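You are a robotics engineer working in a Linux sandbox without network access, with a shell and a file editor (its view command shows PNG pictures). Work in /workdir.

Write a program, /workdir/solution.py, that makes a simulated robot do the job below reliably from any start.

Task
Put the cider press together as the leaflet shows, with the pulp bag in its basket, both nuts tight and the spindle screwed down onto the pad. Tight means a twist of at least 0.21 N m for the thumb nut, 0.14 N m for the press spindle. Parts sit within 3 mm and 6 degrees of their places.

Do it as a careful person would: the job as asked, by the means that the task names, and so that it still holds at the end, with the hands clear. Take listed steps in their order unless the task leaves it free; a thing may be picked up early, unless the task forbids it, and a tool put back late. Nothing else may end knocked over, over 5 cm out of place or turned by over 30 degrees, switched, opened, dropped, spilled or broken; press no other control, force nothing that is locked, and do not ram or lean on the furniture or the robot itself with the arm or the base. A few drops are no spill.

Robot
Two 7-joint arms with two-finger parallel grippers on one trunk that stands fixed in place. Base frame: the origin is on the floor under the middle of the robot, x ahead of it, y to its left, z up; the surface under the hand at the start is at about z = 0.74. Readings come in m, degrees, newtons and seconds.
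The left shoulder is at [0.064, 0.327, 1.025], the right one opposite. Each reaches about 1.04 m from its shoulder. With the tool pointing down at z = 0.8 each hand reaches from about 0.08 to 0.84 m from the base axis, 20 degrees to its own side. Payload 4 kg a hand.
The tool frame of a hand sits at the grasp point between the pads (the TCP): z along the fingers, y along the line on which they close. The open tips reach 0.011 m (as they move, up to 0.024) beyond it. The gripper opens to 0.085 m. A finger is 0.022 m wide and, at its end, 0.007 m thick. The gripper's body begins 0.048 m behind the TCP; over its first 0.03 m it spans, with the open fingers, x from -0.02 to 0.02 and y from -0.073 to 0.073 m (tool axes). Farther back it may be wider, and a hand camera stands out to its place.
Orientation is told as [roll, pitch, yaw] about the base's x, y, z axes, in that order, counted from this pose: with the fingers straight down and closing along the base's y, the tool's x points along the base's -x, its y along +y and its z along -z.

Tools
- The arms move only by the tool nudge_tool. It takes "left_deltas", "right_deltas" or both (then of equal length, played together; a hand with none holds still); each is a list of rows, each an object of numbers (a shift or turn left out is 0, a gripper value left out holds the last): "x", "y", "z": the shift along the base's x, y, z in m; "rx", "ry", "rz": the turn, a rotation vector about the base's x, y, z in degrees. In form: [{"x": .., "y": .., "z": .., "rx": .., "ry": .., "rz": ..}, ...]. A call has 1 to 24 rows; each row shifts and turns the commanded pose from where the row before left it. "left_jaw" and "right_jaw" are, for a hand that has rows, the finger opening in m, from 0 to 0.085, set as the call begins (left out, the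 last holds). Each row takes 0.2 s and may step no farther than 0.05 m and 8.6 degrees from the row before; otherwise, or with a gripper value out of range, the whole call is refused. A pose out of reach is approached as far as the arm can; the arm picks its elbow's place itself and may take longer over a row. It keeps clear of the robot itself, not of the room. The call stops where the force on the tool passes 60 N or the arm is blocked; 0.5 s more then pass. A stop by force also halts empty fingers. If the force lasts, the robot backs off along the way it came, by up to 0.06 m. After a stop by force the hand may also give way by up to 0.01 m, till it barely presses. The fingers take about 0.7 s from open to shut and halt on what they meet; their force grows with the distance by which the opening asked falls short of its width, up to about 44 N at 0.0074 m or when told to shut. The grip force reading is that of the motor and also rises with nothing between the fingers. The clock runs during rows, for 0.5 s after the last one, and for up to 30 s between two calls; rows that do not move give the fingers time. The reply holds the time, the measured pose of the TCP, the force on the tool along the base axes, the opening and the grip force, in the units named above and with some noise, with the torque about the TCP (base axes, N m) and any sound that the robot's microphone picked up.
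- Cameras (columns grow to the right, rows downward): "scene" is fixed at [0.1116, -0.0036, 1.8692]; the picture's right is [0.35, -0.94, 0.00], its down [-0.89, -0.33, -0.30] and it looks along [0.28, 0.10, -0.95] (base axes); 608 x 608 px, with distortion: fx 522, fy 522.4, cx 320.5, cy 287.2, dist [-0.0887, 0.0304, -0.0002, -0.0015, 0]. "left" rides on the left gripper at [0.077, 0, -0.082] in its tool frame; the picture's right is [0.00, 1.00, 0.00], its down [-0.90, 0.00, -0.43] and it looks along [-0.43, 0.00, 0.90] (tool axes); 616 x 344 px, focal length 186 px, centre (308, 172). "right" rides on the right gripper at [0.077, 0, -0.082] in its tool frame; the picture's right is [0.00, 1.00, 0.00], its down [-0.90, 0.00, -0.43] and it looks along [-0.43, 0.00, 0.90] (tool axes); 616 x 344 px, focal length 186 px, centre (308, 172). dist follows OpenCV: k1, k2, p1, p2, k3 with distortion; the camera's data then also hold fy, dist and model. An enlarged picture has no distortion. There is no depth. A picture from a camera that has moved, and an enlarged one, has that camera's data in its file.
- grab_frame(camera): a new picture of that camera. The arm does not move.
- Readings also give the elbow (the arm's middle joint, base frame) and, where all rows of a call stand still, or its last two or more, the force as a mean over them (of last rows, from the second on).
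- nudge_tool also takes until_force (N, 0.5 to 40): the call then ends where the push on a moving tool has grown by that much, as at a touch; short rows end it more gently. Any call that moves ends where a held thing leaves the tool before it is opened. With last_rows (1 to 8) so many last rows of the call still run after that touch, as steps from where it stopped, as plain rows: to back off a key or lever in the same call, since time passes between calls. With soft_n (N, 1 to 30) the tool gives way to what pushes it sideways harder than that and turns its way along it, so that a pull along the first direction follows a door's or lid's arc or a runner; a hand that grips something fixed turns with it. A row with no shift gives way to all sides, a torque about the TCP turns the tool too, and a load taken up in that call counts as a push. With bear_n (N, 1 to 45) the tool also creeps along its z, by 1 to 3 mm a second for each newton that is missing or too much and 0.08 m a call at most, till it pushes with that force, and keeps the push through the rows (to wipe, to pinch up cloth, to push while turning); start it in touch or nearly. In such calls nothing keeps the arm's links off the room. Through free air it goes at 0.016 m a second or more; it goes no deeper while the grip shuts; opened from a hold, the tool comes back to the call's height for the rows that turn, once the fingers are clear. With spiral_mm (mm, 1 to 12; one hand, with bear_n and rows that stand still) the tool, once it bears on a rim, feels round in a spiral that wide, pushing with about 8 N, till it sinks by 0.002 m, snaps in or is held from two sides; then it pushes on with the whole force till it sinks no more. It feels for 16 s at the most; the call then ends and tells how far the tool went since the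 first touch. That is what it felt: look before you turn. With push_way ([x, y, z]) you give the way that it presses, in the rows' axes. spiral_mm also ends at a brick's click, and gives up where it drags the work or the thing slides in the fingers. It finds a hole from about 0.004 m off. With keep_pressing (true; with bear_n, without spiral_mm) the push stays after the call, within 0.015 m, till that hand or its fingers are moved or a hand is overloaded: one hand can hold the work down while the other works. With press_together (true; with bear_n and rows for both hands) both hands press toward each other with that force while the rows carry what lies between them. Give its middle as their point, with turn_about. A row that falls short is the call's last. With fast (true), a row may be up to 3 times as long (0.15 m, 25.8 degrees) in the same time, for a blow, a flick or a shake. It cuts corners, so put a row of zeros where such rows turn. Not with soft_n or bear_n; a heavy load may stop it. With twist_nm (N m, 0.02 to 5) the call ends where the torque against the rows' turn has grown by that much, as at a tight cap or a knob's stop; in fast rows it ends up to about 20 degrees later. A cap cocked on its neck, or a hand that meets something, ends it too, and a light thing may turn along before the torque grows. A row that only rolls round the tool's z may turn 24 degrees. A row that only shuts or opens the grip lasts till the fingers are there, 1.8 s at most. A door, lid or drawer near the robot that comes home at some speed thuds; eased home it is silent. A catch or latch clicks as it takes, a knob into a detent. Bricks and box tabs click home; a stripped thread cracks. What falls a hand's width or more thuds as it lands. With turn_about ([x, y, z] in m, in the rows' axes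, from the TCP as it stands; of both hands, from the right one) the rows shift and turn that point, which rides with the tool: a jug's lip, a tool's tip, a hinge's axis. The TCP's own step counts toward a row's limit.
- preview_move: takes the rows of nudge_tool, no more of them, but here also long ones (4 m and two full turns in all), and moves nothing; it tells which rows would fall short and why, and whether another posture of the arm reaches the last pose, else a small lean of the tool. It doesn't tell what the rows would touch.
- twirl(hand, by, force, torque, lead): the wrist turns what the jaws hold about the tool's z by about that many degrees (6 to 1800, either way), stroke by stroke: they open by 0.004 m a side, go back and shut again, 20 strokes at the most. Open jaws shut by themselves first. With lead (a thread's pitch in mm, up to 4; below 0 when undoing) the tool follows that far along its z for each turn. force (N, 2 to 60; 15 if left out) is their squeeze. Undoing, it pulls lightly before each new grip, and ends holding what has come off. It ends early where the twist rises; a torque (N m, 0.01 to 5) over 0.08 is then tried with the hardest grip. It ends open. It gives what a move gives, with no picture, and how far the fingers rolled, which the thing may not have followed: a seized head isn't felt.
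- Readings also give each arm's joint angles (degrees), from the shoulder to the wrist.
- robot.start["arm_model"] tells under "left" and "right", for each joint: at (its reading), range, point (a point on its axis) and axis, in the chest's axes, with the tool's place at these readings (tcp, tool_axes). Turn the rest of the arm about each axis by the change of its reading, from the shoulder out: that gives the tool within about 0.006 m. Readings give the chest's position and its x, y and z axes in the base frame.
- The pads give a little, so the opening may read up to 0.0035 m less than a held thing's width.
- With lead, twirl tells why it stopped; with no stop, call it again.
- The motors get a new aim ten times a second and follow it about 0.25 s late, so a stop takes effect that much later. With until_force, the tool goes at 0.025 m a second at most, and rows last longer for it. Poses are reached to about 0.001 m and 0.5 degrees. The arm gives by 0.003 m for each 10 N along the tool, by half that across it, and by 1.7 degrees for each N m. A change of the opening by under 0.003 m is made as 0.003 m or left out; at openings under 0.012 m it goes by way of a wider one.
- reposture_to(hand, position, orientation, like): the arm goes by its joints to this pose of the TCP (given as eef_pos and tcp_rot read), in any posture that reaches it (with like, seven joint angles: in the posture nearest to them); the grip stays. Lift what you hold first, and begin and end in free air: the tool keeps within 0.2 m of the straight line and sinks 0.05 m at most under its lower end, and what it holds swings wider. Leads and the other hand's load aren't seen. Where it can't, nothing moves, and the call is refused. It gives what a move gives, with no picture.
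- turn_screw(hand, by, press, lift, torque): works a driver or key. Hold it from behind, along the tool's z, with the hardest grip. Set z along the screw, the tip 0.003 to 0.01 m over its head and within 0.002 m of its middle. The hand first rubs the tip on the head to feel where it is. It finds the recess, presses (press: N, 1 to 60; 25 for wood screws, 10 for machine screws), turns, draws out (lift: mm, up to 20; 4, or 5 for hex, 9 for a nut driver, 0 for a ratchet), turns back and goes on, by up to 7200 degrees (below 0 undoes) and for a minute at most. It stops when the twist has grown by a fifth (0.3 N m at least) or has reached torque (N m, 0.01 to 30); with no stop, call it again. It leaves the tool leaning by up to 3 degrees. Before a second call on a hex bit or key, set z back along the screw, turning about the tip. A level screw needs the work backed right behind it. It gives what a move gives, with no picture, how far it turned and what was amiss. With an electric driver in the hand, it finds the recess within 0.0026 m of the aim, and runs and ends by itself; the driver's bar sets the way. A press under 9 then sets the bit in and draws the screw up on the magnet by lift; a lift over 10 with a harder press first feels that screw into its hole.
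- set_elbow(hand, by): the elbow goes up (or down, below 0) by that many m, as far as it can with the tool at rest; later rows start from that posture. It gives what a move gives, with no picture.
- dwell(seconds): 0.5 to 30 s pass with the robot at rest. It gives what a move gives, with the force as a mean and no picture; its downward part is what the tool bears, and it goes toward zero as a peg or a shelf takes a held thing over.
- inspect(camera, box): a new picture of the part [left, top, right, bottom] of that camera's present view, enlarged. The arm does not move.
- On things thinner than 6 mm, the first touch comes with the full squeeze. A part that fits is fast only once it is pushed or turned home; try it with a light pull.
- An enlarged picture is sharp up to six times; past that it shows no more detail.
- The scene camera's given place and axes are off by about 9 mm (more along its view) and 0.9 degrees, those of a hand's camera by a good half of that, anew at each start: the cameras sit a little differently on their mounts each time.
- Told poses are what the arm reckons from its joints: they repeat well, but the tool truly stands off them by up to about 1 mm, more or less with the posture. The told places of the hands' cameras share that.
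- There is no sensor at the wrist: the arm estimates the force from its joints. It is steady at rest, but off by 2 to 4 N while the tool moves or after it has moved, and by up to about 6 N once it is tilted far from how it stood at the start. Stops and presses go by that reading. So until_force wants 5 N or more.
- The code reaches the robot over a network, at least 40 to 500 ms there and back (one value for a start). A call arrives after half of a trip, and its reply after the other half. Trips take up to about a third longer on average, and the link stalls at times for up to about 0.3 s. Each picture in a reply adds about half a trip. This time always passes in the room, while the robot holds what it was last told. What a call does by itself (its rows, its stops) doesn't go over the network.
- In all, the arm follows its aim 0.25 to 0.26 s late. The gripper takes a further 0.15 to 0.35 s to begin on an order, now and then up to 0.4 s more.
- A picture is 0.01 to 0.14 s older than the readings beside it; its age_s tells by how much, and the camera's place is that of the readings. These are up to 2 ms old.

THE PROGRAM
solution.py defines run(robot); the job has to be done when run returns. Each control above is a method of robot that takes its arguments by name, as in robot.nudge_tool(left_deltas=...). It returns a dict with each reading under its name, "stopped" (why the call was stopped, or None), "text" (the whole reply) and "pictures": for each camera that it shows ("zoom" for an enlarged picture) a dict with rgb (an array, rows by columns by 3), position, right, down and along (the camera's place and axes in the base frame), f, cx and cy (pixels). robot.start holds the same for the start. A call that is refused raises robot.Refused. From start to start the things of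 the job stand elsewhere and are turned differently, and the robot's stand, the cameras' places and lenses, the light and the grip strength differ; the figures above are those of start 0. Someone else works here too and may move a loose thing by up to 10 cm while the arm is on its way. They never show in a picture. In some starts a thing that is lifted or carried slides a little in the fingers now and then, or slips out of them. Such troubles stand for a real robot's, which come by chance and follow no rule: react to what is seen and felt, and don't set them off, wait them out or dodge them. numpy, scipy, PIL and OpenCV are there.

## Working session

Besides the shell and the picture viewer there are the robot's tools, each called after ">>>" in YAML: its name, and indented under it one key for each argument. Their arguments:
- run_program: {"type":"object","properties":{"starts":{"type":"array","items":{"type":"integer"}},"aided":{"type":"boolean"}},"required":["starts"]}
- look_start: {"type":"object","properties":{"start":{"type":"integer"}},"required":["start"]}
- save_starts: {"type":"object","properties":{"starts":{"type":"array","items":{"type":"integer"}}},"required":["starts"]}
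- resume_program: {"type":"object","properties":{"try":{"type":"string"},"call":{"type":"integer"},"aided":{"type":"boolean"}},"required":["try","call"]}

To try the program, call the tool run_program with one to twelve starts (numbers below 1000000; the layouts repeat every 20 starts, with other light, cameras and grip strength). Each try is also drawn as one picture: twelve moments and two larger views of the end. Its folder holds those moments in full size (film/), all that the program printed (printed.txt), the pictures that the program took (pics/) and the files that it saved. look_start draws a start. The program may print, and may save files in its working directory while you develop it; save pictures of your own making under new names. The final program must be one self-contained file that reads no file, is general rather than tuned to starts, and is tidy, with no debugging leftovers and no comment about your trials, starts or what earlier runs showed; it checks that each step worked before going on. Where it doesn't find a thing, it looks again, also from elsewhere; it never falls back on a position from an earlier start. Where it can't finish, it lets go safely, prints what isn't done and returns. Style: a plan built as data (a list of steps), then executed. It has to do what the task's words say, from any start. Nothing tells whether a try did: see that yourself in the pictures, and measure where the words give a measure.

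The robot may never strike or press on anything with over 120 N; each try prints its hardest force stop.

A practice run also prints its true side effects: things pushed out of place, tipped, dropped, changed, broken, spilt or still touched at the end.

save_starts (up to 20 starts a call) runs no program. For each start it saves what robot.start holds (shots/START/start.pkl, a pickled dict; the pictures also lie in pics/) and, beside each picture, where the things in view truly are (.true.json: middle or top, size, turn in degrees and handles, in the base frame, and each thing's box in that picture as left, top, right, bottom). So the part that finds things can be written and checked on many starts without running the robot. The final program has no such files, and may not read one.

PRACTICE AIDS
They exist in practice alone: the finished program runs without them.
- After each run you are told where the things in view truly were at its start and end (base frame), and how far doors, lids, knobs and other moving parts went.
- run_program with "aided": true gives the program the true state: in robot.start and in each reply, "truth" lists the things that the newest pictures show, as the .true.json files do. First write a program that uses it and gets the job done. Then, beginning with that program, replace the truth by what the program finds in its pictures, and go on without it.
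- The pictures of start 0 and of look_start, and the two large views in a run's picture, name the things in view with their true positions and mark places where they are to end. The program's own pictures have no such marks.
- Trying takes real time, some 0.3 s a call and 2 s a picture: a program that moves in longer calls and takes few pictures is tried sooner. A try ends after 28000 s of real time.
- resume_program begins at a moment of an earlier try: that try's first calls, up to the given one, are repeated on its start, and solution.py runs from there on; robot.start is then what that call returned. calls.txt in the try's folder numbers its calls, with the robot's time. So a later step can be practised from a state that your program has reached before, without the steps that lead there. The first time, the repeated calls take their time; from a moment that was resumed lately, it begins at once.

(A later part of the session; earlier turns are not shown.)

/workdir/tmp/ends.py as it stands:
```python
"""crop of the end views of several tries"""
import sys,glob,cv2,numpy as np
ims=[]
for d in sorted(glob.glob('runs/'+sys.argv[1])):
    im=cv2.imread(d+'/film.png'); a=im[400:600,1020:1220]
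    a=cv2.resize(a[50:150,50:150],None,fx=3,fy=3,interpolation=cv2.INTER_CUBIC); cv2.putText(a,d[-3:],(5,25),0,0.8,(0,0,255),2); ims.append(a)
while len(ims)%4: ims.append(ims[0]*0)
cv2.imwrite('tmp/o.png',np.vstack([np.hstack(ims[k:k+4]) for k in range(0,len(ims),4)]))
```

>>> run_program:
  starts: [182,183,184,185,186,187,188,189,190,191,192,193]

```text
start 182: the program ran to its end; ended at 1930 s after 824 calls; force stops 0; side effects: none; picture: runs/062_start182/film.png
truly, at the start (base frame, m): press base middle [0.468, -0.018, 0.831], turned -10.0 degrees; pocket ring middle [0.371, 0.243, 0.752], turned -95.0 degrees; stave middle [0.579, 0.439, 0.792], turned -110.0 degrees; stave middle [0.556, 0.377, 0.792], turned -110.0 degrees; stave middle [0.534, 0.315, 0.792], turned -110.0 degrees; stave middle [0.512, 0.253, 0.792], turned -110.0 degrees; stave middle [0.621, 0.424, 0.792], turned -110.0 degrees; stave middle [0.599, 0.362, 0.792], turned -110.0 degrees; stave middle [0.577, 0.3, 0.792], turned -110.0 degrees; stave middle [0.554, 0.238, 0.792], turned -110.0 degrees; top hoop middle [0.412, -0.245, 0.75], turned -93.0 degrees; pulp bag middle [0.396, 0.433, 0.784], turned -26.0 degrees; pressing plate middle [0.363, -0.474, 0.755], turned -65.0 degrees; pressure pad middle [0.678, -0.006, 0.748], turned -82.0 degrees; cross beam middle [0.554, -0.414, 0.748], turned 101.0 degrees; thumb nut middle [0.773, -0.32, 0.747], turned 170.0 degrees
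truly, at the end (base frame, m): press base middle [0.468, -0.018, 0.831], turned -10.0 degrees; pocket ring middle [0.471, -0.007, 0.788], turned -145.0 degrees; stave middle [0.516, -0.036, 0.826], turned 58.0 degrees; stave middle [0.419, -0.019, 0.826], turned 103.0 degrees; stave middle [0.459, 0.046, 0.826], turned 13.0 degrees; stave middle [0.5, 0.039, 0.826], turned -32.0 degrees; stave middle [0.483, -0.059, 0.826], turned -167.0 degrees; stave middle [0.443, -0.052, 0.826], turned -32.0 degrees; stave middle [0.425, 0.022, 0.826], turned -122.0 degrees; stave middle [0.524, 0.005, 0.826], turned -77.0 degrees; top hoop middle [0.472, -0.006, 0.864], turned -55.0 degrees; pulp bag middle [0.471, -0.006, 0.826], turned -81.0 degrees; pressing plate middle [0.47, -0.006, 0.863], turned 0.0 degrees; pressure pad middle [0.47, -0.007, 0.88], turned -62.0 degrees; cross beam middle [0.47, -0.006, 0.904], turned -9.0 degrees; thumb nut middle [0.587, -0.026, 0.919], turned -131.0 degrees
start the spindle on its thread: the spindle is not where it should be
The press is put together.

start 183: the program ran to its end; ended at 1363 s after 629 calls; force stops 0; side effects: none; picture: runs/062_start183/film.png
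truly, at the start (base frame, m): press base middle [0.389, 0.108, 0.831], turned -171.0 degrees; pocket ring middle [0.295, 0.325, 0.752], turned -100.0 degrees; stave middle [0.474, 0.563, 0.792], turned -98.0 degrees; stave middle [0.465, 0.498, 0.792], turned -98.0 degrees; stave middle [0.456, 0.432, 0.792], turned -98.0 degrees; stave middle [0.447, 0.367, 0.792], turned -98.0 degrees; stave middle [0.519, 0.557, 0.792], turned -98.0 degrees; stave middle [0.51, 0.491, 0.792], turned -98.0 degrees; stave middle [0.501, 0.426, 0.792], turned -98.0 degrees; stave middle [0.492, 0.361, 0.792], turned -98.0 degrees; top hoop middle [0.338, -0.135, 0.75], turned -169.0 degrees; pulp bag middle [0.334, 0.502, 0.784], turned 76.0 degrees; pressing plate middle [0.404, -0.36, 0.755], turned 90.0 degrees; pressure pad middle [0.491, -0.1, 0.748], turned -90.0 degrees; cross beam middle [0.57, -0.188, 0.748], turned 82.0 degrees; thumb nut middle [0.624, 0.015, 0.747], turned 57.0 degrees
truly, at the end (base frame, m): press base middle [0.389, 0.108, 0.831], turned -171.0 degrees; pocket ring middle [0.392, 0.097, 0.788], turned -126.0 degrees; stave middle [0.419, 0.05, 0.826], turned -149.0 degrees; stave middle [0.346, 0.069, 0.826], turned 121.0 degrees; stave middle [0.364, 0.143, 0.826], turned 31.0 degrees; stave middle [0.405, 0.149, 0.826], turned -14.0 degrees; stave middle [0.444, 0.083, 0.826], turned -103.0 degrees; stave middle [0.379, 0.044, 0.826], turned 166.0 degrees; stave middle [0.339, 0.109, 0.826], turned -104.0 degrees; stave middle [0.438, 0.124, 0.826], turned -59.0 degrees; top hoop middle [0.391, 0.096, 0.864], turned -172.0 degrees; pulp bag middle [0.39, 0.097, 0.826], turned 9.0 degrees; pressing plate middle [0.391, 0.098, 0.863], turned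 159.0 degrees; pressure pad middle [0.391, 0.097, 0.88], turned -66.0 degrees; cross beam middle [0.391, 0.098, 0.904], turned 9.0 degrees; thumb nut middle [0.508, 0.115, 0.919], turned -168.0 degrees
The press is put together.

start 184: the program ran to its end; ended at 1791 s after 733 calls; force stops 0; side effects: none; picture: runs/062_start184/film.png
truly, at the start (base frame, m): press base middle [0.397, -0.035, 0.831], turned 179.0 degrees; pocket ring middle [0.341, 0.22, 0.752], turned -82.0 degrees; stave middle [0.475, 0.375, 0.792], turned -91.0 degrees; stave middle [0.474, 0.309, 0.792], turned -91.0 degrees; stave middle [0.474, 0.243, 0.792], turned -91.0 degrees; stave middle [0.473, 0.177, 0.792], turned -91.0 degrees; stave middle [0.52, 0.375, 0.792], turned -91.0 degrees; stave middle [0.519, 0.309, 0.792], turned -91.0 degrees; stave middle [0.519, 0.243, 0.792], turned -91.0 degrees; stave middle [0.518, 0.177, 0.792], turned -91.0 degrees; top hoop middle [0.388, -0.29, 0.75], turned 79.0 degrees; pulp bag middle [0.333, 0.401, 0.784], turned -51.0 degrees; pressing plate middle [0.338, -0.518, 0.755], turned -56.0 degrees; pressure pad middle [0.639, -0.162, 0.748], turned 69.0 degrees; cross beam middle [0.529, -0.312, 0.748], turned -81.0 degrees; thumb nut middle [0.62, -0.306, 0.747], turned -24.0 degrees
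truly, at the end (base frame, m): press base middle [0.397, -0.035, 0.831], turned 179.0 degrees; pocket ring middle [0.397, -0.047, 0.788], turned -91.0 degrees; stave middle [0.416, -0.098, 0.826], turned -159.0 degrees; stave middle [0.347, -0.067, 0.826], turned -69.0 degrees; stave middle [0.377, 0.003, 0.826], turned -159.0 degrees; stave middle [0.447, -0.028, 0.826], turned -69.0 degrees; stave middle [0.446, -0.069, 0.826], turned -114.0 degrees; stave middle [0.375, -0.097, 0.826], turned -24.0 degrees; stave middle [0.347, -0.026, 0.826], turned -114.0 degrees; stave middle [0.419, 0.002, 0.826], turned -24.0 degrees; top hoop middle [0.397, -0.046, 0.864], turned 134.0 degrees; pulp bag middle [0.397, -0.046, 0.826], turned -112.0 degrees; pressing plate middle [0.397, -0.047, 0.863], turned 18.0 degrees; pressure pad middle [0.397, -0.048, 0.88], turned 83.0 degrees; cross beam middle [0.397, -0.046, 0.904], turned 178.0 degrees; thumb nut middle [0.515, -0.049, 0.919], turned 103.0 degrees
set the pocket ring round the boss: the pocket ring slipped out of the fingers
lay the cross beam over the studs: the cross beam slipped out of the fingers
The press is put together.

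start 185: the program ran to its end; ended at 1570 s after 698 calls; force stops 0; side effects: none; picture: runs/062_start185/film.png
truly, at the start (base frame, m): press base middle [0.427, 0.003, 0.831], turned 177.0 degrees; pocket ring middle [0.299, 0.27, 0.752], turned 80.0 degrees; stave middle [0.433, 0.439, 0.792], turned -94.0 degrees; stave middle [0.429, 0.373, 0.792], turned -94.0 degrees; stave middle [0.424, 0.307, 0.792], turned -94.0 degrees; stave middle [0.42, 0.242, 0.792], turned -94.0 degrees; stave middle [0.478, 0.436, 0.792], turned -94.0 degrees; stave middle [0.474, 0.37, 0.792], turned -94.0 degrees; stave middle [0.469, 0.304, 0.792], turned -94.0 degrees; stave middle [0.465, 0.239, 0.792], turned -94.0 degrees; top hoop middle [0.327, -0.25, 0.75], turned -85.0 degrees; pulp bag middle [0.317, 0.452, 0.784], turned -118.0 degrees; pressing plate middle [0.388, -0.429, 0.755], turned -29.0 degrees; pressure pad middle [0.506, -0.228, 0.748], turned -180.0 degrees; cross beam middle [0.591, -0.306, 0.748], turned -176.0 degrees; thumb nut middle [0.632, -0.391, 0.747], turned -143.0 degrees
truly, at the end (base frame, m): press base middle [0.427, 0.003, 0.831], turned 177.0 degrees; pocket ring middle [0.427, -0.009, 0.788], turned 43.0 degrees; stave middle [0.476, -0.032, 0.826], turned -115.0 degrees; stave middle [0.377, -0.028, 0.826], turned -70.0 degrees; stave middle [0.409, 0.041, 0.826], turned 20.0 degrees; stave middle [0.451, 0.04, 0.826], turned -24.0 degrees; stave middle [0.446, -0.06, 0.826], turned -160.0 degrees; stave middle [0.405, -0.058, 0.826], turned -25.0 degrees; stave middle [0.378, 0.013, 0.826], turned -115.0 degrees; stave middle [0.478, 0.009, 0.826], turned -70.0 degrees; top hoop middle [0.427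, -0.008, 0.864], turned -47.0 degrees; pulp bag middle [0.426, -0.008, 0.826], turned 180.0 degrees; pressing plate middle [0.427, -0.008, 0.863], turned 28.0 degrees; pressure pad middle [0.427, -0.009, 0.88], turned -137.0 degrees; cross beam middle [0.427, -0.009, 0.904], turned 177.0 degrees; thumb nut middle [0.545, -0.014, 0.919], turned -10.0 degrees
The press is put together.

start 186: the program ran to its end; ended at 1373 s after 630 calls; force stops 0; side effects: none; picture: runs/062_start186/film.png
truly, at the start (base frame, m): press base middle [0.489, -0.04, 0.831], turned -94.0 degrees; pocket ring middle [0.369, 0.233, 0.752], turned 116.0 degrees; stave middle [0.505, 0.36, 0.792], turned -86.0 degrees; stave middle [0.51, 0.294, 0.792], turned -86.0 degrees; stave middle [0.514, 0.228, 0.792], turned -86.0 degrees; stave middle [0.518, 0.162, 0.792], turned -86.0 degrees; stave middle [0.55, 0.363, 0.792], turned -86.0 degrees; stave middle [0.554, 0.297, 0.792], turned -86.0 degrees; stave middle [0.559, 0.231, 0.792], turned -86.0 degrees; stave middle [0.563, 0.165, 0.792], turned -86.0 degrees; top hoop middle [0.442, -0.285, 0.75], turned -91.0 degrees; pulp bag middle [0.304, 0.393, 0.784], turned 90.0 degrees; pressing plate middle [0.384, -0.503, 0.755], turned 169.0 degrees; pressure pad middle [0.29, -0.063, 0.748], turned -162.0 degrees; cross beam middle [0.565, -0.335, 0.748], turned -88.0 degrees; thumb nut middle [0.7, -0.368, 0.747], turned -29.0 degrees
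truly, at the end (base frame, m): press base middle [0.489, -0.04, 0.831], turned -94.0 degrees; pocket ring middle [0.501, -0.041, 0.788], turned 87.0 degrees; stave middle [0.519, -0.092, 0.826], turned 19.0 degrees; stave middle [0.45, -0.059, 0.826], turned -71.0 degrees; stave middle [0.483, 0.01, 0.826], turned 19.0 degrees; stave middle [0.552, -0.023, 0.826], turned 109.0 degrees; stave middle [0.549, -0.065, 0.826], turned -116.0 degrees; stave middle [0.478, -0.09, 0.826], turned -26.0 degrees; stave middle [0.452, -0.018, 0.826], turned -116.0 degrees; stave middle [0.524, 0.007, 0.826], turned -26.0 degrees; top hoop middle [0.5, -0.041, 0.864], turned -48.0 degrees; pulp bag middle [0.499, -0.039, 0.826], turned 41.0 degrees; pressing plate middle [0.5, -0.04, 0.863], turned -135.0 degrees; pressure pad middle [0.5, -0.04, 0.88], turned 179.0 degrees; cross beam middle [0.501, -0.04, 0.904], turned -94.0 degrees; thumb nut middle [0.492, -0.158, 0.919], turned 116.0 degrees
The press is put together.

start 187: the program ran to its end; ended at 1528 s after 690 calls; force stops 0; side effects: none; picture: runs/062_start187/film.png
truly, at the start (base frame, m): press base middle [0.471, -0.012, 0.831], turned 19.0 degrees; pocket ring middle [0.372, 0.247, 0.752], turned -122.0 degrees; stave middle [0.529, 0.424, 0.792], turned -92.0 degrees; stave middle [0.527, 0.358, 0.792], turned -92.0 degrees; stave middle [0.525, 0.292, 0.792], turned -92.0 degrees; stave middle [0.523, 0.226, 0.792], turned -92.0 degrees; stave middle [0.574, 0.423, 0.792], turned -92.0 degrees; stave middle [0.572, 0.357, 0.792], turned -92.0 degrees; stave middle [0.57, 0.291, 0.792], turned -92.0 degrees; stave middle [0.568, 0.225, 0.792], turned -92.0 degrees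; top hoop middle [0.359, -0.309, 0.75], turned 1.0 degrees; pulp bag middle [0.407, 0.46, 0.784], turned -45.0 degrees; pressing plate middle [0.321, -0.473, 0.755], turned 18.0 degrees; pressure pad middle [0.473, -0.345, 0.748], turned 175.0 degrees; cross beam middle [0.627, -0.332, 0.748], turned 44.0 degrees; thumb nut middle [0.44, -0.504, 0.747], turned -144.0 degrees
truly, at the end (base frame, m): press base middle [0.471, -0.012, 0.831], turned 19.0 degrees; pocket ring middle [0.468, -0.001, 0.788], turned -116.0 degrees; stave middle [0.504, -0.042, 0.826], turned -139.0 degrees; stave middle [0.428, -0.038, 0.826], turned -49.0 degrees; stave middle [0.432, 0.039, 0.826], turned -139.0 degrees; stave middle [0.509, 0.034, 0.826], turned -49.0 degrees; stave middle [0.522, -0.005, 0.826], turned -93.0 degrees; stave middle [0.465, -0.056, 0.826], turned -4.0 degrees; stave middle [0.415, 0.002, 0.826], turned -94.0 degrees; stave middle [0.472, 0.052, 0.826], turned -4.0 degrees; top hoop middle [0.467, -0.001, 0.864], turned 19.0 degrees; pulp bag middle [0.469, -0.002, 0.826], turned -101.0 degrees; pressing plate middle [0.467, -0.001, 0.863], turned 79.0 degrees; pressure pad middle [0.467, -0.002, 0.88], turned -150.0 degrees; cross beam middle [0.467, -0.001, 0.904], turned 19.0 degrees; thumb nut middle [0.356, -0.039, 0.919], turned 21.0 degrees
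The press is put together.

start 188: the program ran to its end; ended at 1553 s after 719 calls; force stops 0; side effects: none; picture: runs/062_start188/film.png
truly, at the start (base frame, m): press base middle [0.479, 0.065, 0.831], turned 15.0 degrees; pocket ring middle [0.428, 0.301, 0.752], turned 13.0 degrees; stave middle [0.619, 0.455, 0.792], turned -86.0 degrees; stave middle [0.624, 0.39, 0.792], turned -86.0 degrees; stave middle [0.628, 0.324, 0.792], turned -86.0 degrees; stave middle [0.633, 0.258, 0.792], turned -86.0 degrees; stave middle [0.664, 0.458, 0.792], turned -86.0 degrees; stave middle [0.668, 0.393, 0.792], turned -86.0 degrees; stave middle [0.673, 0.327, 0.792], turned -86.0 degrees; stave middle [0.677, 0.261, 0.792], turned -86.0 degrees; top hoop middle [0.463, -0.181, 0.75], turned -168.0 degrees; pulp bag middle [0.421, 0.469, 0.784], turned 135.0 degrees; pressing plate middle [0.442, -0.378, 0.755], turned -173.0 degrees; pressure pad middle [0.556, -0.404, 0.748], turned -140.0 degrees; cross beam middle [0.643, -0.22, 0.748], turned -85.0 degrees; thumb nut middle [0.68, 0.081, 0.747], turned -119.0 degrees
truly, at the end (base frame, m): press base middle [0.479, 0.065, 0.831], turned 15.0 degrees; pocket ring middle [0.476, 0.076, 0.788], turned -30.0 degrees; stave middle [0.468, 0.022, 0.826], turned -7.0 degrees; stave middle [0.422, 0.083, 0.826], turned -98.0 degrees; stave middle [0.484, 0.129, 0.826], turned -7.0 degrees; stave middle [0.529, 0.068, 0.826], turned -98.0 degrees; stave middle [0.509, 0.032, 0.826], turned -143.0 degrees; stave middle [0.433, 0.043, 0.826], turned -53.0 degrees; stave middle [0.443, 0.118, 0.826], turned -143.0 degrees; stave middle [0.519, 0.108, 0.826], turned -53.0 degrees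; top hoop middle [0.476, 0.076, 0.864], turned -120.0 degrees; pulp bag middle [0.477, 0.076, 0.826], turned 75.0 degrees; pressing plate middle [0.477, 0.076, 0.863], turned -117.0 degrees; pressure pad middle [0.477, 0.075, 0.88], turned -80.0 degrees; cross beam middle [0.477, 0.076, 0.904], turned -165.0 degrees; thumb nut middle [0.59, 0.106, 0.919], turned 22.0 degrees
The press is put together.

start 189: the program ran to its end; ended at 1397 s after 643 calls; force stops 0; side effects: none; picture: runs/062_start189/film.png
truly, at the start (base frame, m): press base middle [0.356, 0.057, 0.831], turned -95.0 degrees; pocket ring middle [0.338, 0.3, 0.752], turned -73.0 degrees; stave middle [0.488, 0.454, 0.792], turned -92.0 degrees; stave middle [0.486, 0.388, 0.792], turned -92.0 degrees; stave middle [0.485, 0.322, 0.792], turned -92.0 degrees; stave middle [0.483, 0.256, 0.792], turned -92.0 degrees; stave middle [0.533, 0.453, 0.792], turned -92.0 degrees; stave middle [0.531, 0.387, 0.792], turned -92.0 degrees; stave middle [0.53, 0.321, 0.792], turned -92.0 degrees; stave middle [0.528, 0.255, 0.792], turned -92.0 degrees; top hoop middle [0.345, -0.196, 0.75], turned -95.0 degrees; pulp bag middle [0.386, 0.484, 0.784], turned 156.0 degrees; pressing plate middle [0.419, -0.454, 0.755], turned -73.0 degrees; pressure pad middle [0.327, -0.326, 0.748], turned -164.0 degrees; cross beam middle [0.593, -0.37, 0.748], turned -63.0 degrees; thumb nut middle [0.492, -0.123, 0.747], turned 78.0 degrees
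truly, at the end (base frame, m): press base middle [0.355, 0.057, 0.831], turned -95.0 degrees; pocket ring middle [0.367, 0.055, 0.788], turned -141.0 degrees; stave middle [0.342, 0.008, 0.826], turned -28.0 degrees; stave middle [0.319, 0.081, 0.826], turned -118.0 degrees; stave middle [0.392, 0.103, 0.826], turned -28.0 degrees; stave middle [0.415, 0.03, 0.826], turned -118.0 degrees; stave middle [0.382, 0.003, 0.826], turned 17.0 degrees; stave middle [0.315, 0.04, 0.826], turned -73.0 degrees; stave middle [0.352, 0.107, 0.826], turned 17.0 degrees; stave middle [0.419, 0.071, 0.826], turned -73.0 degrees; top hoop middle [0.367, 0.055, 0.864], turned -96.0 degrees; pulp bag middle [0.368, 0.056, 0.826], turned 91.0 degrees; pressing plate middle [0.367, 0.056, 0.863], turned -3.0 degrees; pressure pad middle [0.367, 0.056, 0.88], turned -125.0 degrees; cross beam middle [0.368, 0.057, 0.904], turned 85.0 degrees; thumb nut middle [0.356, -0.061, 0.919], turned -176.0 degrees
The press is put together.

start 190: the program ran to its end; ended at 1600 s after 703 calls; force stops 0; side effects: none; picture: runs/062_start190/film.png
truly, at the start (base frame, m): press base middle [0.433, 0.052, 0.831], turned 161.0 degrees; pocket ring middle [0.367, 0.336, 0.752], turned -97.0 degrees; stave middle [0.488, 0.444, 0.792], turned -89.0 degrees; stave middle [0.489, 0.378, 0.792], turned -89.0 degrees; stave middle [0.49, 0.312, 0.792], turned -89.0 degrees; stave middle [0.491, 0.246, 0.792], turned -89.0 degrees; stave middle [0.533, 0.445, 0.792], turned -89.0 degrees; stave middle [0.534, 0.379, 0.792], turned -89.0 degrees; stave middle [0.535, 0.313, 0.792], turned -89.0 degrees; stave middle [0.536, 0.247, 0.792], turned -89.0 degrees; top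 hoop middle [0.361, -0.181, 0.75], turned -92.0 degrees; pulp bag middle [0.702, 0.371, 0.784], turned -87.0 degrees; pressing plate middle [0.385, -0.415, 0.755], turned -177.0 degrees; pressure pad middle [0.484, -0.189, 0.748], turned -43.0 degrees; cross beam middle [0.616, -0.248, 0.748], turned -91.0 degrees; thumb nut middle [0.492, -0.272, 0.747], turned 118.0 degrees
truly, at the end (base frame, m): press base middle [0.433, 0.052, 0.831], turned 161.0 degrees; pocket ring middle [0.429, 0.041, 0.788], turned -155.0 degrees; stave middle [0.431, -0.013, 0.826], turned 3.0 degrees; stave middle [0.375, 0.038, 0.826], turned -88.0 degrees; stave middle [0.427, 0.095, 0.826], turned 3.0 degrees; stave middle [0.483, 0.043, 0.826], turned -87.0 degrees; stave middle [0.468, 0.004, 0.826], turned -132.0 degrees; stave middle [0.392, 0.0, 0.826], turned -42.0 degrees; stave middle [0.389, 0.077, 0.826], turned -132.0 degrees; stave middle [0.466, 0.08, 0.826], turned -42.0 degrees; top hoop middle [0.429, 0.041, 0.864], turned -65.0 degrees; pulp bag middle [0.43, 0.041, 0.826], turned -137.0 degrees; pressing plate middle [0.429, 0.042, 0.863], turned -122.0 degrees; pressure pad middle [0.429, 0.041, 0.88], turned -17.0 degrees; cross beam middle [0.429, 0.041, 0.904], turned 160.0 degrees; thumb nut middle [0.541, 0.002, 0.919], turned -113.0 degrees
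set the pocket ring round the boss: the pocket ring slipped out of the fingers
The press is put together.

start 191: the program ran to its end; ended at 1561 s after 678 calls; force stops 0; side effects: none; picture: runs/062_start191/film.png
truly, at the start (base frame, m): press base middle [0.432, -0.05, 0.831], turned 174.0 degrees; pocket ring middle [0.287, 0.214, 0.752], turned 9.0 degrees; stave middle [0.423, 0.391, 0.792], turned -76.0 degrees; stave middle [0.44, 0.327, 0.792], turned -76.0 degrees; stave middle [0.456, 0.264, 0.792], turned -76.0 degrees; stave middle [0.473, 0.2, 0.792], turned -76.0 degrees; stave middle [0.467, 0.403, 0.792], turned -76.0 degrees; stave middle [0.483, 0.339, 0.792], turned -76.0 degrees; stave middle [0.5, 0.275, 0.792], turned -76.0 degrees; stave middle [0.516, 0.211, 0.792], turned -76.0 degrees; top hoop middle [0.309, -0.341, 0.75], turned -15.0 degrees; pulp bag middle [0.311, 0.383, 0.784], turned 19.0 degrees; pressing plate middle [0.32, -0.546, 0.755], turned 52.0 degrees; pressure pad middle [0.364, -0.205, 0.748], turned -180.0 degrees; cross beam middle [0.503, -0.379, 0.748], turned -90.0 degrees; thumb nut middle [0.442, -0.44, 0.747], turned -3.0 degrees
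truly, at the end (base frame, m): press base middle [0.432, -0.05, 0.831], turned 174.0 degrees; pocket ring middle [0.43, -0.062, 0.788], turned -7.0 degrees; stave middle [0.444, -0.114, 0.826], turned 16.0 degrees; stave middle [0.379, -0.077, 0.826], turned -74.0 degrees; stave middle [0.416, -0.01, 0.826], turned 16.0 degrees; stave middle [0.483, -0.048, 0.826], turned -74.0 degrees; stave middle [0.477, -0.089, 0.826], turned -119.0 degrees; stave middle [0.404, -0.109, 0.826], turned -30.0 degrees; stave middle [0.383, -0.036, 0.826], turned -119.0 degrees; stave middle [0.457, -0.015, 0.826], turned -29.0 degrees; top hoop middle [0.43, -0.063, 0.864], turned 39.0 degrees; pulp bag middle [0.431, -0.061, 0.826], turned -32.0 degrees; pressing plate middle [0.431, -0.062, 0.863], turned 121.0 degrees; pressure pad middle [0.431, -0.063, 0.88], turned -140.0 degrees; cross beam middle [0.43, -0.062, 0.904], turned 175.0 degrees; thumb nut middle [0.313, -0.05, 0.919], turned 150.0 degrees
stand stave 7 in its pocket: the stave does not sit right
The press is put together.

start 192: the program ran to its end; ended at 1805 s after 726 calls; force stops 0; side effects: none; picture: runs/062_start192/film.png
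truly, at the start (base frame, m): press base middle [0.495, 0.001, 0.831], turned -94.0 degrees; pocket ring middle [0.397, 0.248, 0.752], turned -94.0 degrees; stave middle [0.555, 0.413, 0.792], turned -95.0 degrees; stave middle [0.549, 0.348, 0.792], turned -95.0 degrees; stave middle [0.543, 0.282, 0.792], turned -95.0 degrees; stave middle [0.537, 0.216, 0.792], turned -95.0 degrees; stave middle [0.6, 0.409, 0.792], turned -95.0 degrees; stave middle [0.594, 0.344, 0.792], turned -95.0 degrees; stave middle [0.588, 0.278, 0.792], turned -95.0 degrees; stave middle [0.582, 0.212, 0.792], turned -95.0 degrees; top hoop middle [0.406, -0.246, 0.75], turned -107.0 degrees; pulp bag middle [0.42, 0.45, 0.784], turned -149.0 degrees; pressing plate middle [0.41, -0.429, 0.755], turned 42.0 degrees; pressure pad middle [0.58, -0.225, 0.748], turned 142.0 degrees; cross beam middle [0.658, -0.308, 0.748], turned -85.0 degrees; thumb nut middle [0.336, -0.069, 0.747], turned 90.0 degrees
truly, at the end (base frame, m): press base middle [0.495, 0.001, 0.831], turned -94.0 degrees; pocket ring middle [0.507, 0.0, 0.788], turned -139.0 degrees; stave middle [0.524, -0.051, 0.826], turned 18.0 degrees; stave middle [0.455, -0.018, 0.826], turned -71.0 degrees; stave middle [0.49, 0.051, 0.826], turned 19.0 degrees; stave middle [0.53, 0.048, 0.826], turned 153.0 degrees; stave middle [0.555, -0.025, 0.826], turned -116.0 degrees; stave middle [0.484, -0.049, 0.826], turned -26.0 degrees; stave middle [0.458, 0.023, 0.826], turned -116.0 degrees; stave middle [0.558, 0.017, 0.826], turned -71.0 degrees; top hoop middle [0.507, -0.001, 0.864], turned -94.0 degrees; pulp bag middle [0.506, 0.001, 0.826], turned 148.0 degrees; pressing plate middle [0.506, 0.0, 0.863], turned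 83.0 degrees; pressure pad middle [0.505, 0.0, 0.88], turned 168.0 degrees; cross beam middle [0.506, 0.0, 0.904], turned -94.0 degrees; thumb nut middle [0.514, 0.118, 0.919], turned -176.0 degrees
lay the cross beam over the studs: the cross beam slipped out of the fingers
The press is put together.

start 193: the program ran to its end; ended at 1588 s after 651 calls; force stops 0; side effects: none; picture: runs/062_start193/film.png
truly, at the start (base frame, m): press base middle [0.393, 0.101, 0.831], turned 10.0 degrees; pocket ring middle [0.33, 0.395, 0.752], turned 168.0 degrees; stave middle [0.473, 0.54, 0.792], turned -87.0 degrees; stave middle [0.476, 0.474, 0.792], turned -87.0 degrees; stave middle [0.48, 0.408, 0.792], turned -87.0 degrees; stave middle [0.484, 0.342, 0.792], turned -87.0 degrees; stave middle [0.518, 0.543, 0.792], turned -87.0 degrees; stave middle [0.521, 0.477, 0.792], turned -87.0 degrees; stave middle [0.525, 0.411, 0.792], turned -87.0 degrees; stave middle [0.529, 0.345, 0.792], turned -87.0 degrees; top hoop middle [0.38, -0.137, 0.75], turned 108.0 degrees; pulp bag middle [0.276, 0.551, 0.784], turned -160.0 degrees; pressing plate middle [0.331, -0.381, 0.755], turned 45.0 degrees; pressure pad middle [0.619, 0.013, 0.748], turned 26.0 degrees; cross beam middle [0.553, -0.19, 0.748], turned -95.0 degrees; thumb nut middle [0.623, -0.155, 0.747], turned 37.0 degrees
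truly, at the end (base frame, m): press base middle [0.393, 0.101, 0.831], turned 10.0 degrees; pocket ring middle [0.391, 0.112, 0.788], turned 100.0 degrees; stave middle [0.38, 0.059, 0.826], turned -12.0 degrees; stave middle [0.338, 0.123, 0.826], turned -102.0 degrees; stave middle [0.403, 0.164, 0.826], turned -12.0 degrees; stave middle [0.444, 0.1, 0.826], turned -102.0 degrees; stave middle [0.42, 0.067, 0.826], turned -147.0 degrees; stave middle [0.346, 0.082, 0.826], turned -58.0 degrees; stave middle [0.362, 0.157, 0.826], turned 32.0 degrees; stave middle [0.437, 0.141, 0.826], turned -57.0 degrees; top hoop middle [0.391, 0.112, 0.864], turned 145.0 degrees; pulp bag middle [0.39, 0.112, 0.826], turned 121.0 degrees; pressing plate middle [0.391, 0.113, 0.863], turned 116.0 degrees; pressure pad middle [0.391, 0.113, 0.88], turned 21.0 degrees; cross beam middle [0.392, 0.112, 0.904], turned -169.0 degrees; thumb nut middle [0.507, 0.134, 0.919], turned 153.0 degrees
The press is put together.
```

```bash
cd /workdir && ./py tmp/ends.py '062_*' && md5sum solution.py runs/062_start182/solution.py
```

```text
f171126b8ce8a2c2d09493a3b1a50b3a  solution.py
f171126b8ce8a2c2d09493a3b1a50b3a  runs/062_start182/solution.py
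```

View /workdir/tmp/o.png

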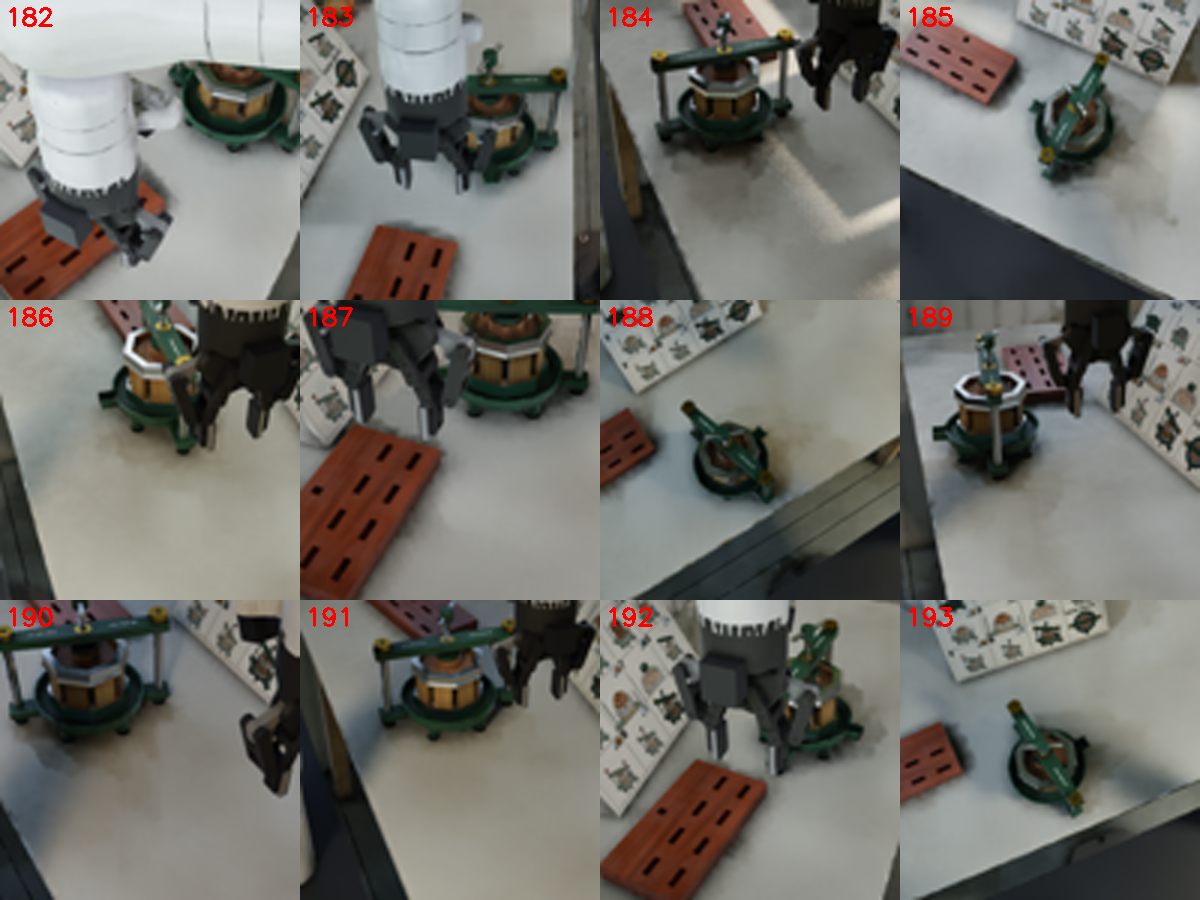

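View /workdir/runs/062_start182/film.png

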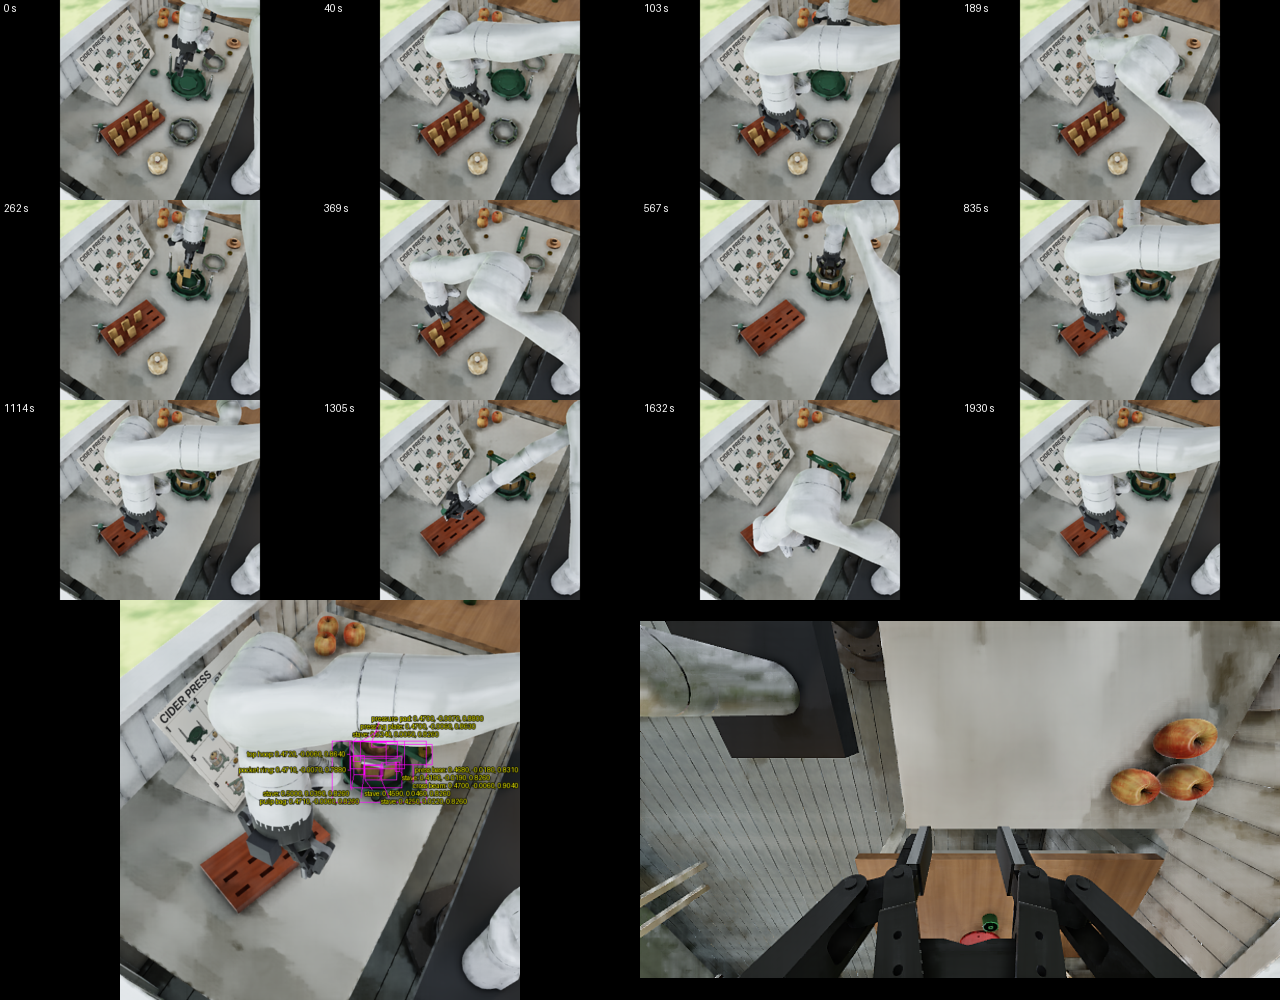

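```bash
cd /workdir && ls runs/062_start182/pics | tail -6; ls runs/062_start182/film; tail -22 runs/062_start182/calls.txt | cut -c1-260; cat tmp/mkaudit.py
```

```text
810_zoom.json
810_zoom.png
811_zoom.json
811_zoom.png
812_zoom.json
812_zoom.png
00_0s.png
01_40s.png
02_103s.png
03_189s.png
04_262s.png
05_369s.png
06_567s.png
07_835s.png
08_1114s.png
09_1305s.png
10_1632s.png
11_1930s.png
803 1889.5 s nudge_tool
804 1890.5 s nudge_tool
805 1892.0 s nudge_tool
806 1894.6 s nudge_tool
807 1895.4 s nudge_tool
808 1896.8 s nudge_tool
809 1898.3 s nudge_tool
810 1899.5 s nudge_tool
811 1901.0 s nudge_tool
812 1901.9 s nudge_tool
813 1904.5 s nudge_tool
814 1906.2 s nudge_tool
815 1911.6 s nudge_tool
816 1919.3 s nudge_tool
817 1920.3 s nudge_tool
818 1921.1 s nudge_tool
819 1922.0 s nudge_tool
820 1923.0 s nudge_tool
821 1924.1 s nudge_tool
822 1928.0 s nudge_tool
823 1929.5 s reposture_to
824 1930.4 s nudge_tool
import pickle,zlib,base64,sys,glob,numpy as np
st=pickle.load(open(sorted(glob.glob('shots/*/start.pkl'))[0],'rb'))
print(st.keys())
d={k:v for k,v in st.items() if k not in('pictures','truth','text')}
d['pictures']={h:{**st['pictures'][h],'rgb':np.zeros((9,9,3),np.uint8)} for h in('left','right')}
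open('solution.py','w').write(open('tmp/final_044.py').read()+open("tmp/audit_tail.py").read()+"".join(open(f).read() for f in sys.argv[1:])+f"\nSTART={base64.b64encode(zlib.compress(pickle.dumps(d)))!r}\n")
```

```bash
cd /workdir && cat tmp/audit_tail.py; ls tmp | grep -i aud; cat > tmp/lastpics.py <<'EOF'
import sys,glob,cv2,numpy as np
rows=[]
for d in sorted(glob.glob('runs/'+sys.argv[1])):
    fs=sorted(glob.glob(d+'/pics/*_zoom.png'))
    im=cv2.imread(fs[-2]); im=cv2.resize(im,(400,223)); cv2.putText(im,d[-3:],(5,25),0,0.8,(0,0,255),2); rows.append(im)
while len(rows)%3: rows.append(rows[0]*0)
cv2.imwrite('tmp/o.png',np.vstack([np.hstack(rows[k:k+3]) for k in range(0,len(rows),3)]))
EOF
./py tmp/lastpics.py '062_*'
```

```text
import pickle, base64, zlib, traceback
class Wrap:
    def __init__(s, robot, start): s.r, s.start, s.Refused, s.last = robot, start, robot.Refused, None
    def __getattr__(s, name):
        def call(**k):
            s.last = getattr(s.r, name)(**k); return s.last
        return call
def run(robot):
    try: audit(robot)
    except Exception: print(traceback.format_exc()[-700:])
def audit(robot):
    start = pickle.loads(zlib.decompress(base64.b64decode(START)))
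    w = Wrap(robot, start); job = Job(w); scene = job.scene
    r = robot.dwell(seconds=0.5)
    for a in job.arms:
        a.note(r); a.aim = a.pose; a.offset = a.offset * 0; a.note(r); a.aim = a.pose
    views, truths = [], []
    for a in job.arms:
        views += job.scan(a, 0.48, 90); truths += w.last.get('truth') or []
    scene.add(LEAFLET, views)
    t = [t for t in truths if t['name'] == 'cross beam'][-1]
    beam = frame([*t['centre'][:2], TABLE + 0.156], yaw=t['yaw'])
    scene.things += [Thing(BASE, raised(beam, -0.156)), Thing(BEAM, beam)]
    parts = [Thing(NUT, beam @ frame([s * POST / 1000, 0, 0.016])) for s in (1, -1)] + [Thing(SPINDLE, beam @ frame([0, 0, -0.0078]))]
    scene.things += parts; scene.surveyed = True
    def truth(arm, thing):
        return next(filter(None, (truth1(arm, thing, d) for d in ((0, 0),))), None)
    def truth1(arm, thing, d):
        top = apply(thing.pose, thing.kind.shape.high * UP * 0.9)
        arm.picture(np.clip(np.array(arm.window_on(top + np.array([(-1, -1, 0), (1, 1, 0), (1, -1, 0), (-1, 1, 0)]) * 0.015)) + np.r_[d, d], 0, [616, 344] * 2))
        word = 'nut' if thing.kind is NUT else 'spindle'
        T = [t for t in w.last.get('truth') or [] if word in t['name'] and 'centre' in t and math.dist(t['centre'][:2], top[:2]) < 0.03]
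        return T[0] if T else None
    for thing in parts:
        depth = 0.0105 if thing.kind is NUT else 0.0048
        grip = thing.kind.grip
        for arm in sorted(job.arms, key=lambda a: math.dist(a.shoulder[:2], thing.pose[:2, 3])):
            tool = tool_pose(apply(thing.pose, thing.kind.shape.high * UP) + UP * (reach_of_tips(grip.width / 1000) - depth), arm.bearing(thing.pose) + 260)
            if arm.reaches([raised(tool, 0.05), tool]): break
        job.make_room(arm)
        before = thing.pose; job.touch_top(arm, thing, yaw_of(tool)); height = 1e3 * (thing.pose[2, 3] - before[2, 3]); thing.pose = before
        arm.travel(arm.above(raised(tool, 0.03), 0.044), 0.044)
        a = truth(arm, thing); over = arm.aim
        if arm.feel(tool): print('touch'); arm.rise(0.02); continue
        arm.settle(tool); arm.jaws(0.0); arm.jaws(0.0)
        def tz():
            arm.note(w.dwell(seconds=0.5)); return w.last[arm.side + '_wrist_torque'][2]
        if thing.kind is SPINDLE:
            zero, profile = np.mean([tz() for _ in range(4)]), []
            for k in range(8):
                arm.play([arm.aim @ frame(yaw=1)]); profile.append(np.mean([tz(), tz()]) - zero)
                if profile[-1] > 0.25: break
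            print('spindle twist per degree', np.round(profile, 2).tolist())
        else:
            widths = [arm.opening]
            for _ in range(8):
                arm.play([arm.aim @ frame(yaw=k) for k in (2.5, 5, 7.5)]); widths.append(arm.opening)
            print('grip widths', ' '.join(f'{1e3 * v:.1f}' for v in widths))
        arm.jaws(0.044); arm.glide(at_height(arm.aim, over[2, 3])); arm.play(between(arm.aim, over)); b = truth(arm, thing)
        print(thing.kind.name, f'felt {height:.1f} mm over seat', a and (a['centre'], 'tilt', a.get('tilt'), 'off', round(1e3 * math.dist(a['centre'][:2], thing.pose[:2, 3]), 1)), 'turned further by', a and b and wrap(a['yaw'] - b['yaw']))
        arm.rise(0.02)
audit3_tail.py
audit_tail.py
mkaudit.py
```

View /workdir/tmp/o.png

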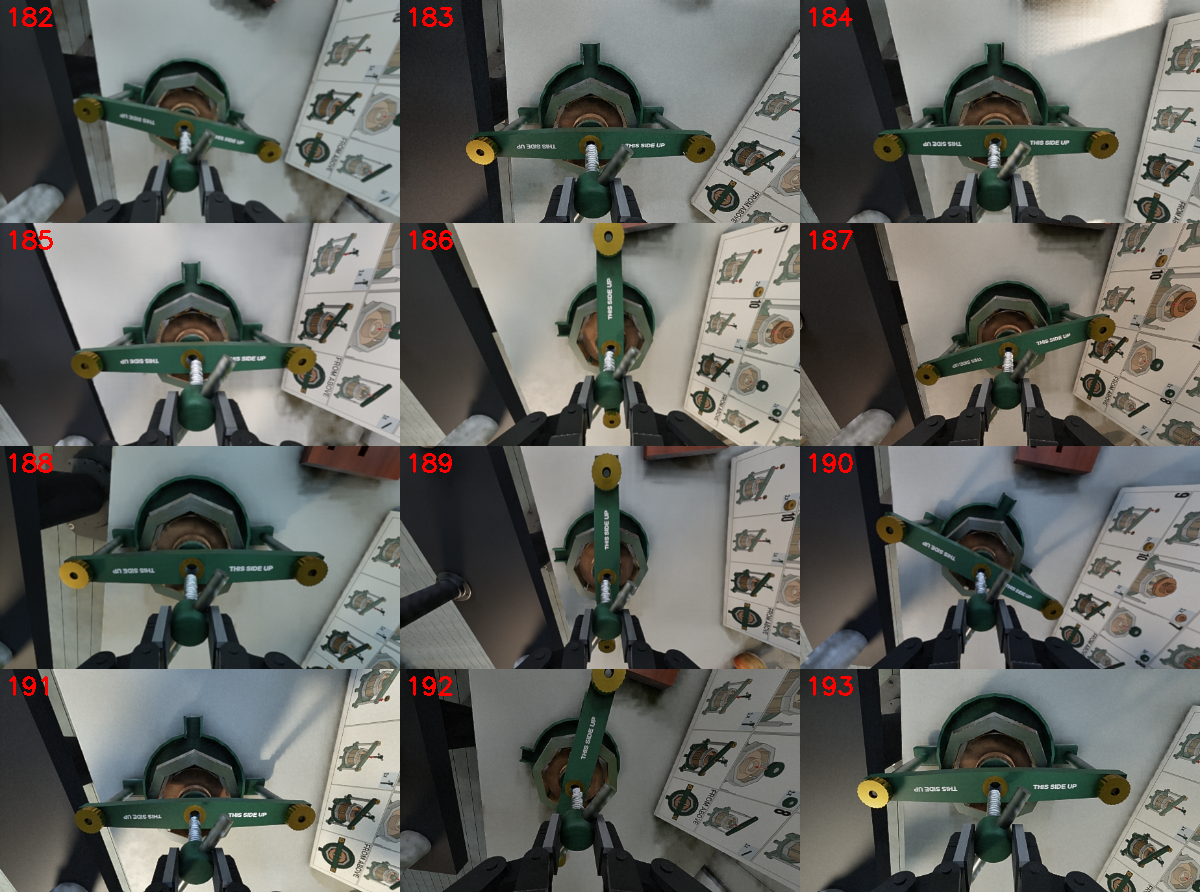

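```bash
cd /workdir && cat tmp/audit3_tail.py; cat runs/051_start142/printed.txt | tail -12; cat runs/050_start140/printed.txt | tail; tail -c 1500 runs/051_start142/solution.py | head -c 300; diff <(sed -n '/^import pickle, base64/,/^START=/p' runs/051_start142/solution.py | grep -v ^START) <(tail -n +2 tmp/audit_tail.py) | head
```

```text
def audit(robot):
    start = pickle.loads(zlib.decompress(base64.b64decode(START)))
    w = Wrap(robot, start); job = Job(w)
    r = robot.dwell(seconds=0.5)
    for a in job.arms:
        a.offset = a.offset * 0; a.note(r); a.aim = a.pose
    arm = min(job.arms, key=lambda a: a.pose[2, 3]); home = arm.aim
    def yaw():
        arm.picture((250, 200, 366, 264))
        T = [t for t in w.last['truth'] if 'nut' in t['name'] and math.dist(t['centre'][:2], arm.pose[:2, 3]) < 0.02]
        return T[0]['yaw']
    def tz(): return arm.reply[arm.side + '_wrist_torque'][2]
    LEFT = -107
    for lap in range(8):
        arm.jaws(0.0); y = yaw(); todo = (y - LEFT) % 360
        if todo > 150:
            by = min(180, todo - 100)
            arm.play([arm.aim @ frame(yaw=k) for k in np.linspace(0, by, 24)[1:]], bear_n=1)
        else:
            if todo > 30: arm.play([arm.aim @ frame(yaw=k) for k in np.linspace(0, todo - 30, 24)[1:]], bear_n=1)
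            arm.aim = at_height(arm.aim, arm.pose[2, 3]); rows = []
            for k in range(30):
                arm.play([arm.aim @ frame(yaw=2)]); t = tz(); arm.note(w.dwell(seconds=0.5)); rows.append((wrap(LEFT - yaw()), t, tz()))
            print('lap', lap, 'z', arm.pose[2, 3].round(4), ' '.join(f"{a:.0f}:{b:.2f}/{c:.2f}" for a, b, c in rows))
            if rows[-1][0] < 22: break
        z = arm.pose[2, 3]; arm.jaws(0.044)
        back = (yaw_of(home) - yaw_of(arm.aim)) % 360
        arm.play([arm.aim @ frame(yaw=-k) for k in np.linspace(0, back, 24)[1:]]); arm.glide(at_height(home, z))
    arm.jaws(0.044); arm.glide(raised(arm.aim, 0.03))
grip widths 26.8 27.6 28.3 28.9 28.9 28.1 27.3 27.6 28.3
thumb nut felt -0.3 mm over seat ([0.586, -0.026, 0.919], 'tilt', 0, 'off', 1.0) turned further by 0.0
grip widths 27.6 28.3 28.9 28.9 28.1 26.8 27.6 28.3 28.9
thumb nut felt -0.2 mm over seat None turned further by None
spindle twist per degree [0.21, 0.19, 0.11, 0.13, 0.12, 0.17, 0.16, 0.22]
spindle felt -0.3 mm over seat None turned further by None
thumb nut ([0.425, -0.018, 0.919], 'tilt', 0, 'off', 1.2) turned further by 5.0
thumb nut None turned further by None
spindle twist per degree [0.25, 0.29]
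spindle None turned further by None
tJQ9IwgnWlUeEJOZNc4pZ0ibQRI8xVyXiXNkTnugo5CUXE8Nfp5obLrZM2neiiKI0CRqz1FoMfmgXB9aFiGpDPpfRzdNOGiBeAUwmbM6oKAJpgDY1/K1+Ev1xv8Ku6vyL4cDrimnNAVbhmGwQXHNMMfj9ewOKLIWcuJ2w+iwjLnVzUa/NCdE2A6bPyyhYsLqeuDmu+kwrBTUTrnreq0Ym3csyR+FgsrnJ5EMgOEIx++O7gin0zIahY8+nTyveuSGLsyWa4lugOPXVfm4OSdFHH6q2Yao8K3mKbxINuKhTIY862d61
< 
```

```bash
cd /workdir && ./py tmp/mkaudit.py
```

```text
dict_keys(['stopped', 'text', 'time_s', 'left_eef_pos', 'left_tcp_rot', 'left_ft_force', 'left_wrist_torque', 'left_gripper_width', 'left_gripper_force', 'left_joint angles', 'left_elbow', 'right_eef_pos', 'right_tcp_rot', 'right_ft_force', 'right_wrist_torque', 'right_gripper_width', 'right_gripper_force', 'right_joint angles', 'right_elbow', 'chest position', 'chest axes', 'pictures', 'arm_model'])
```

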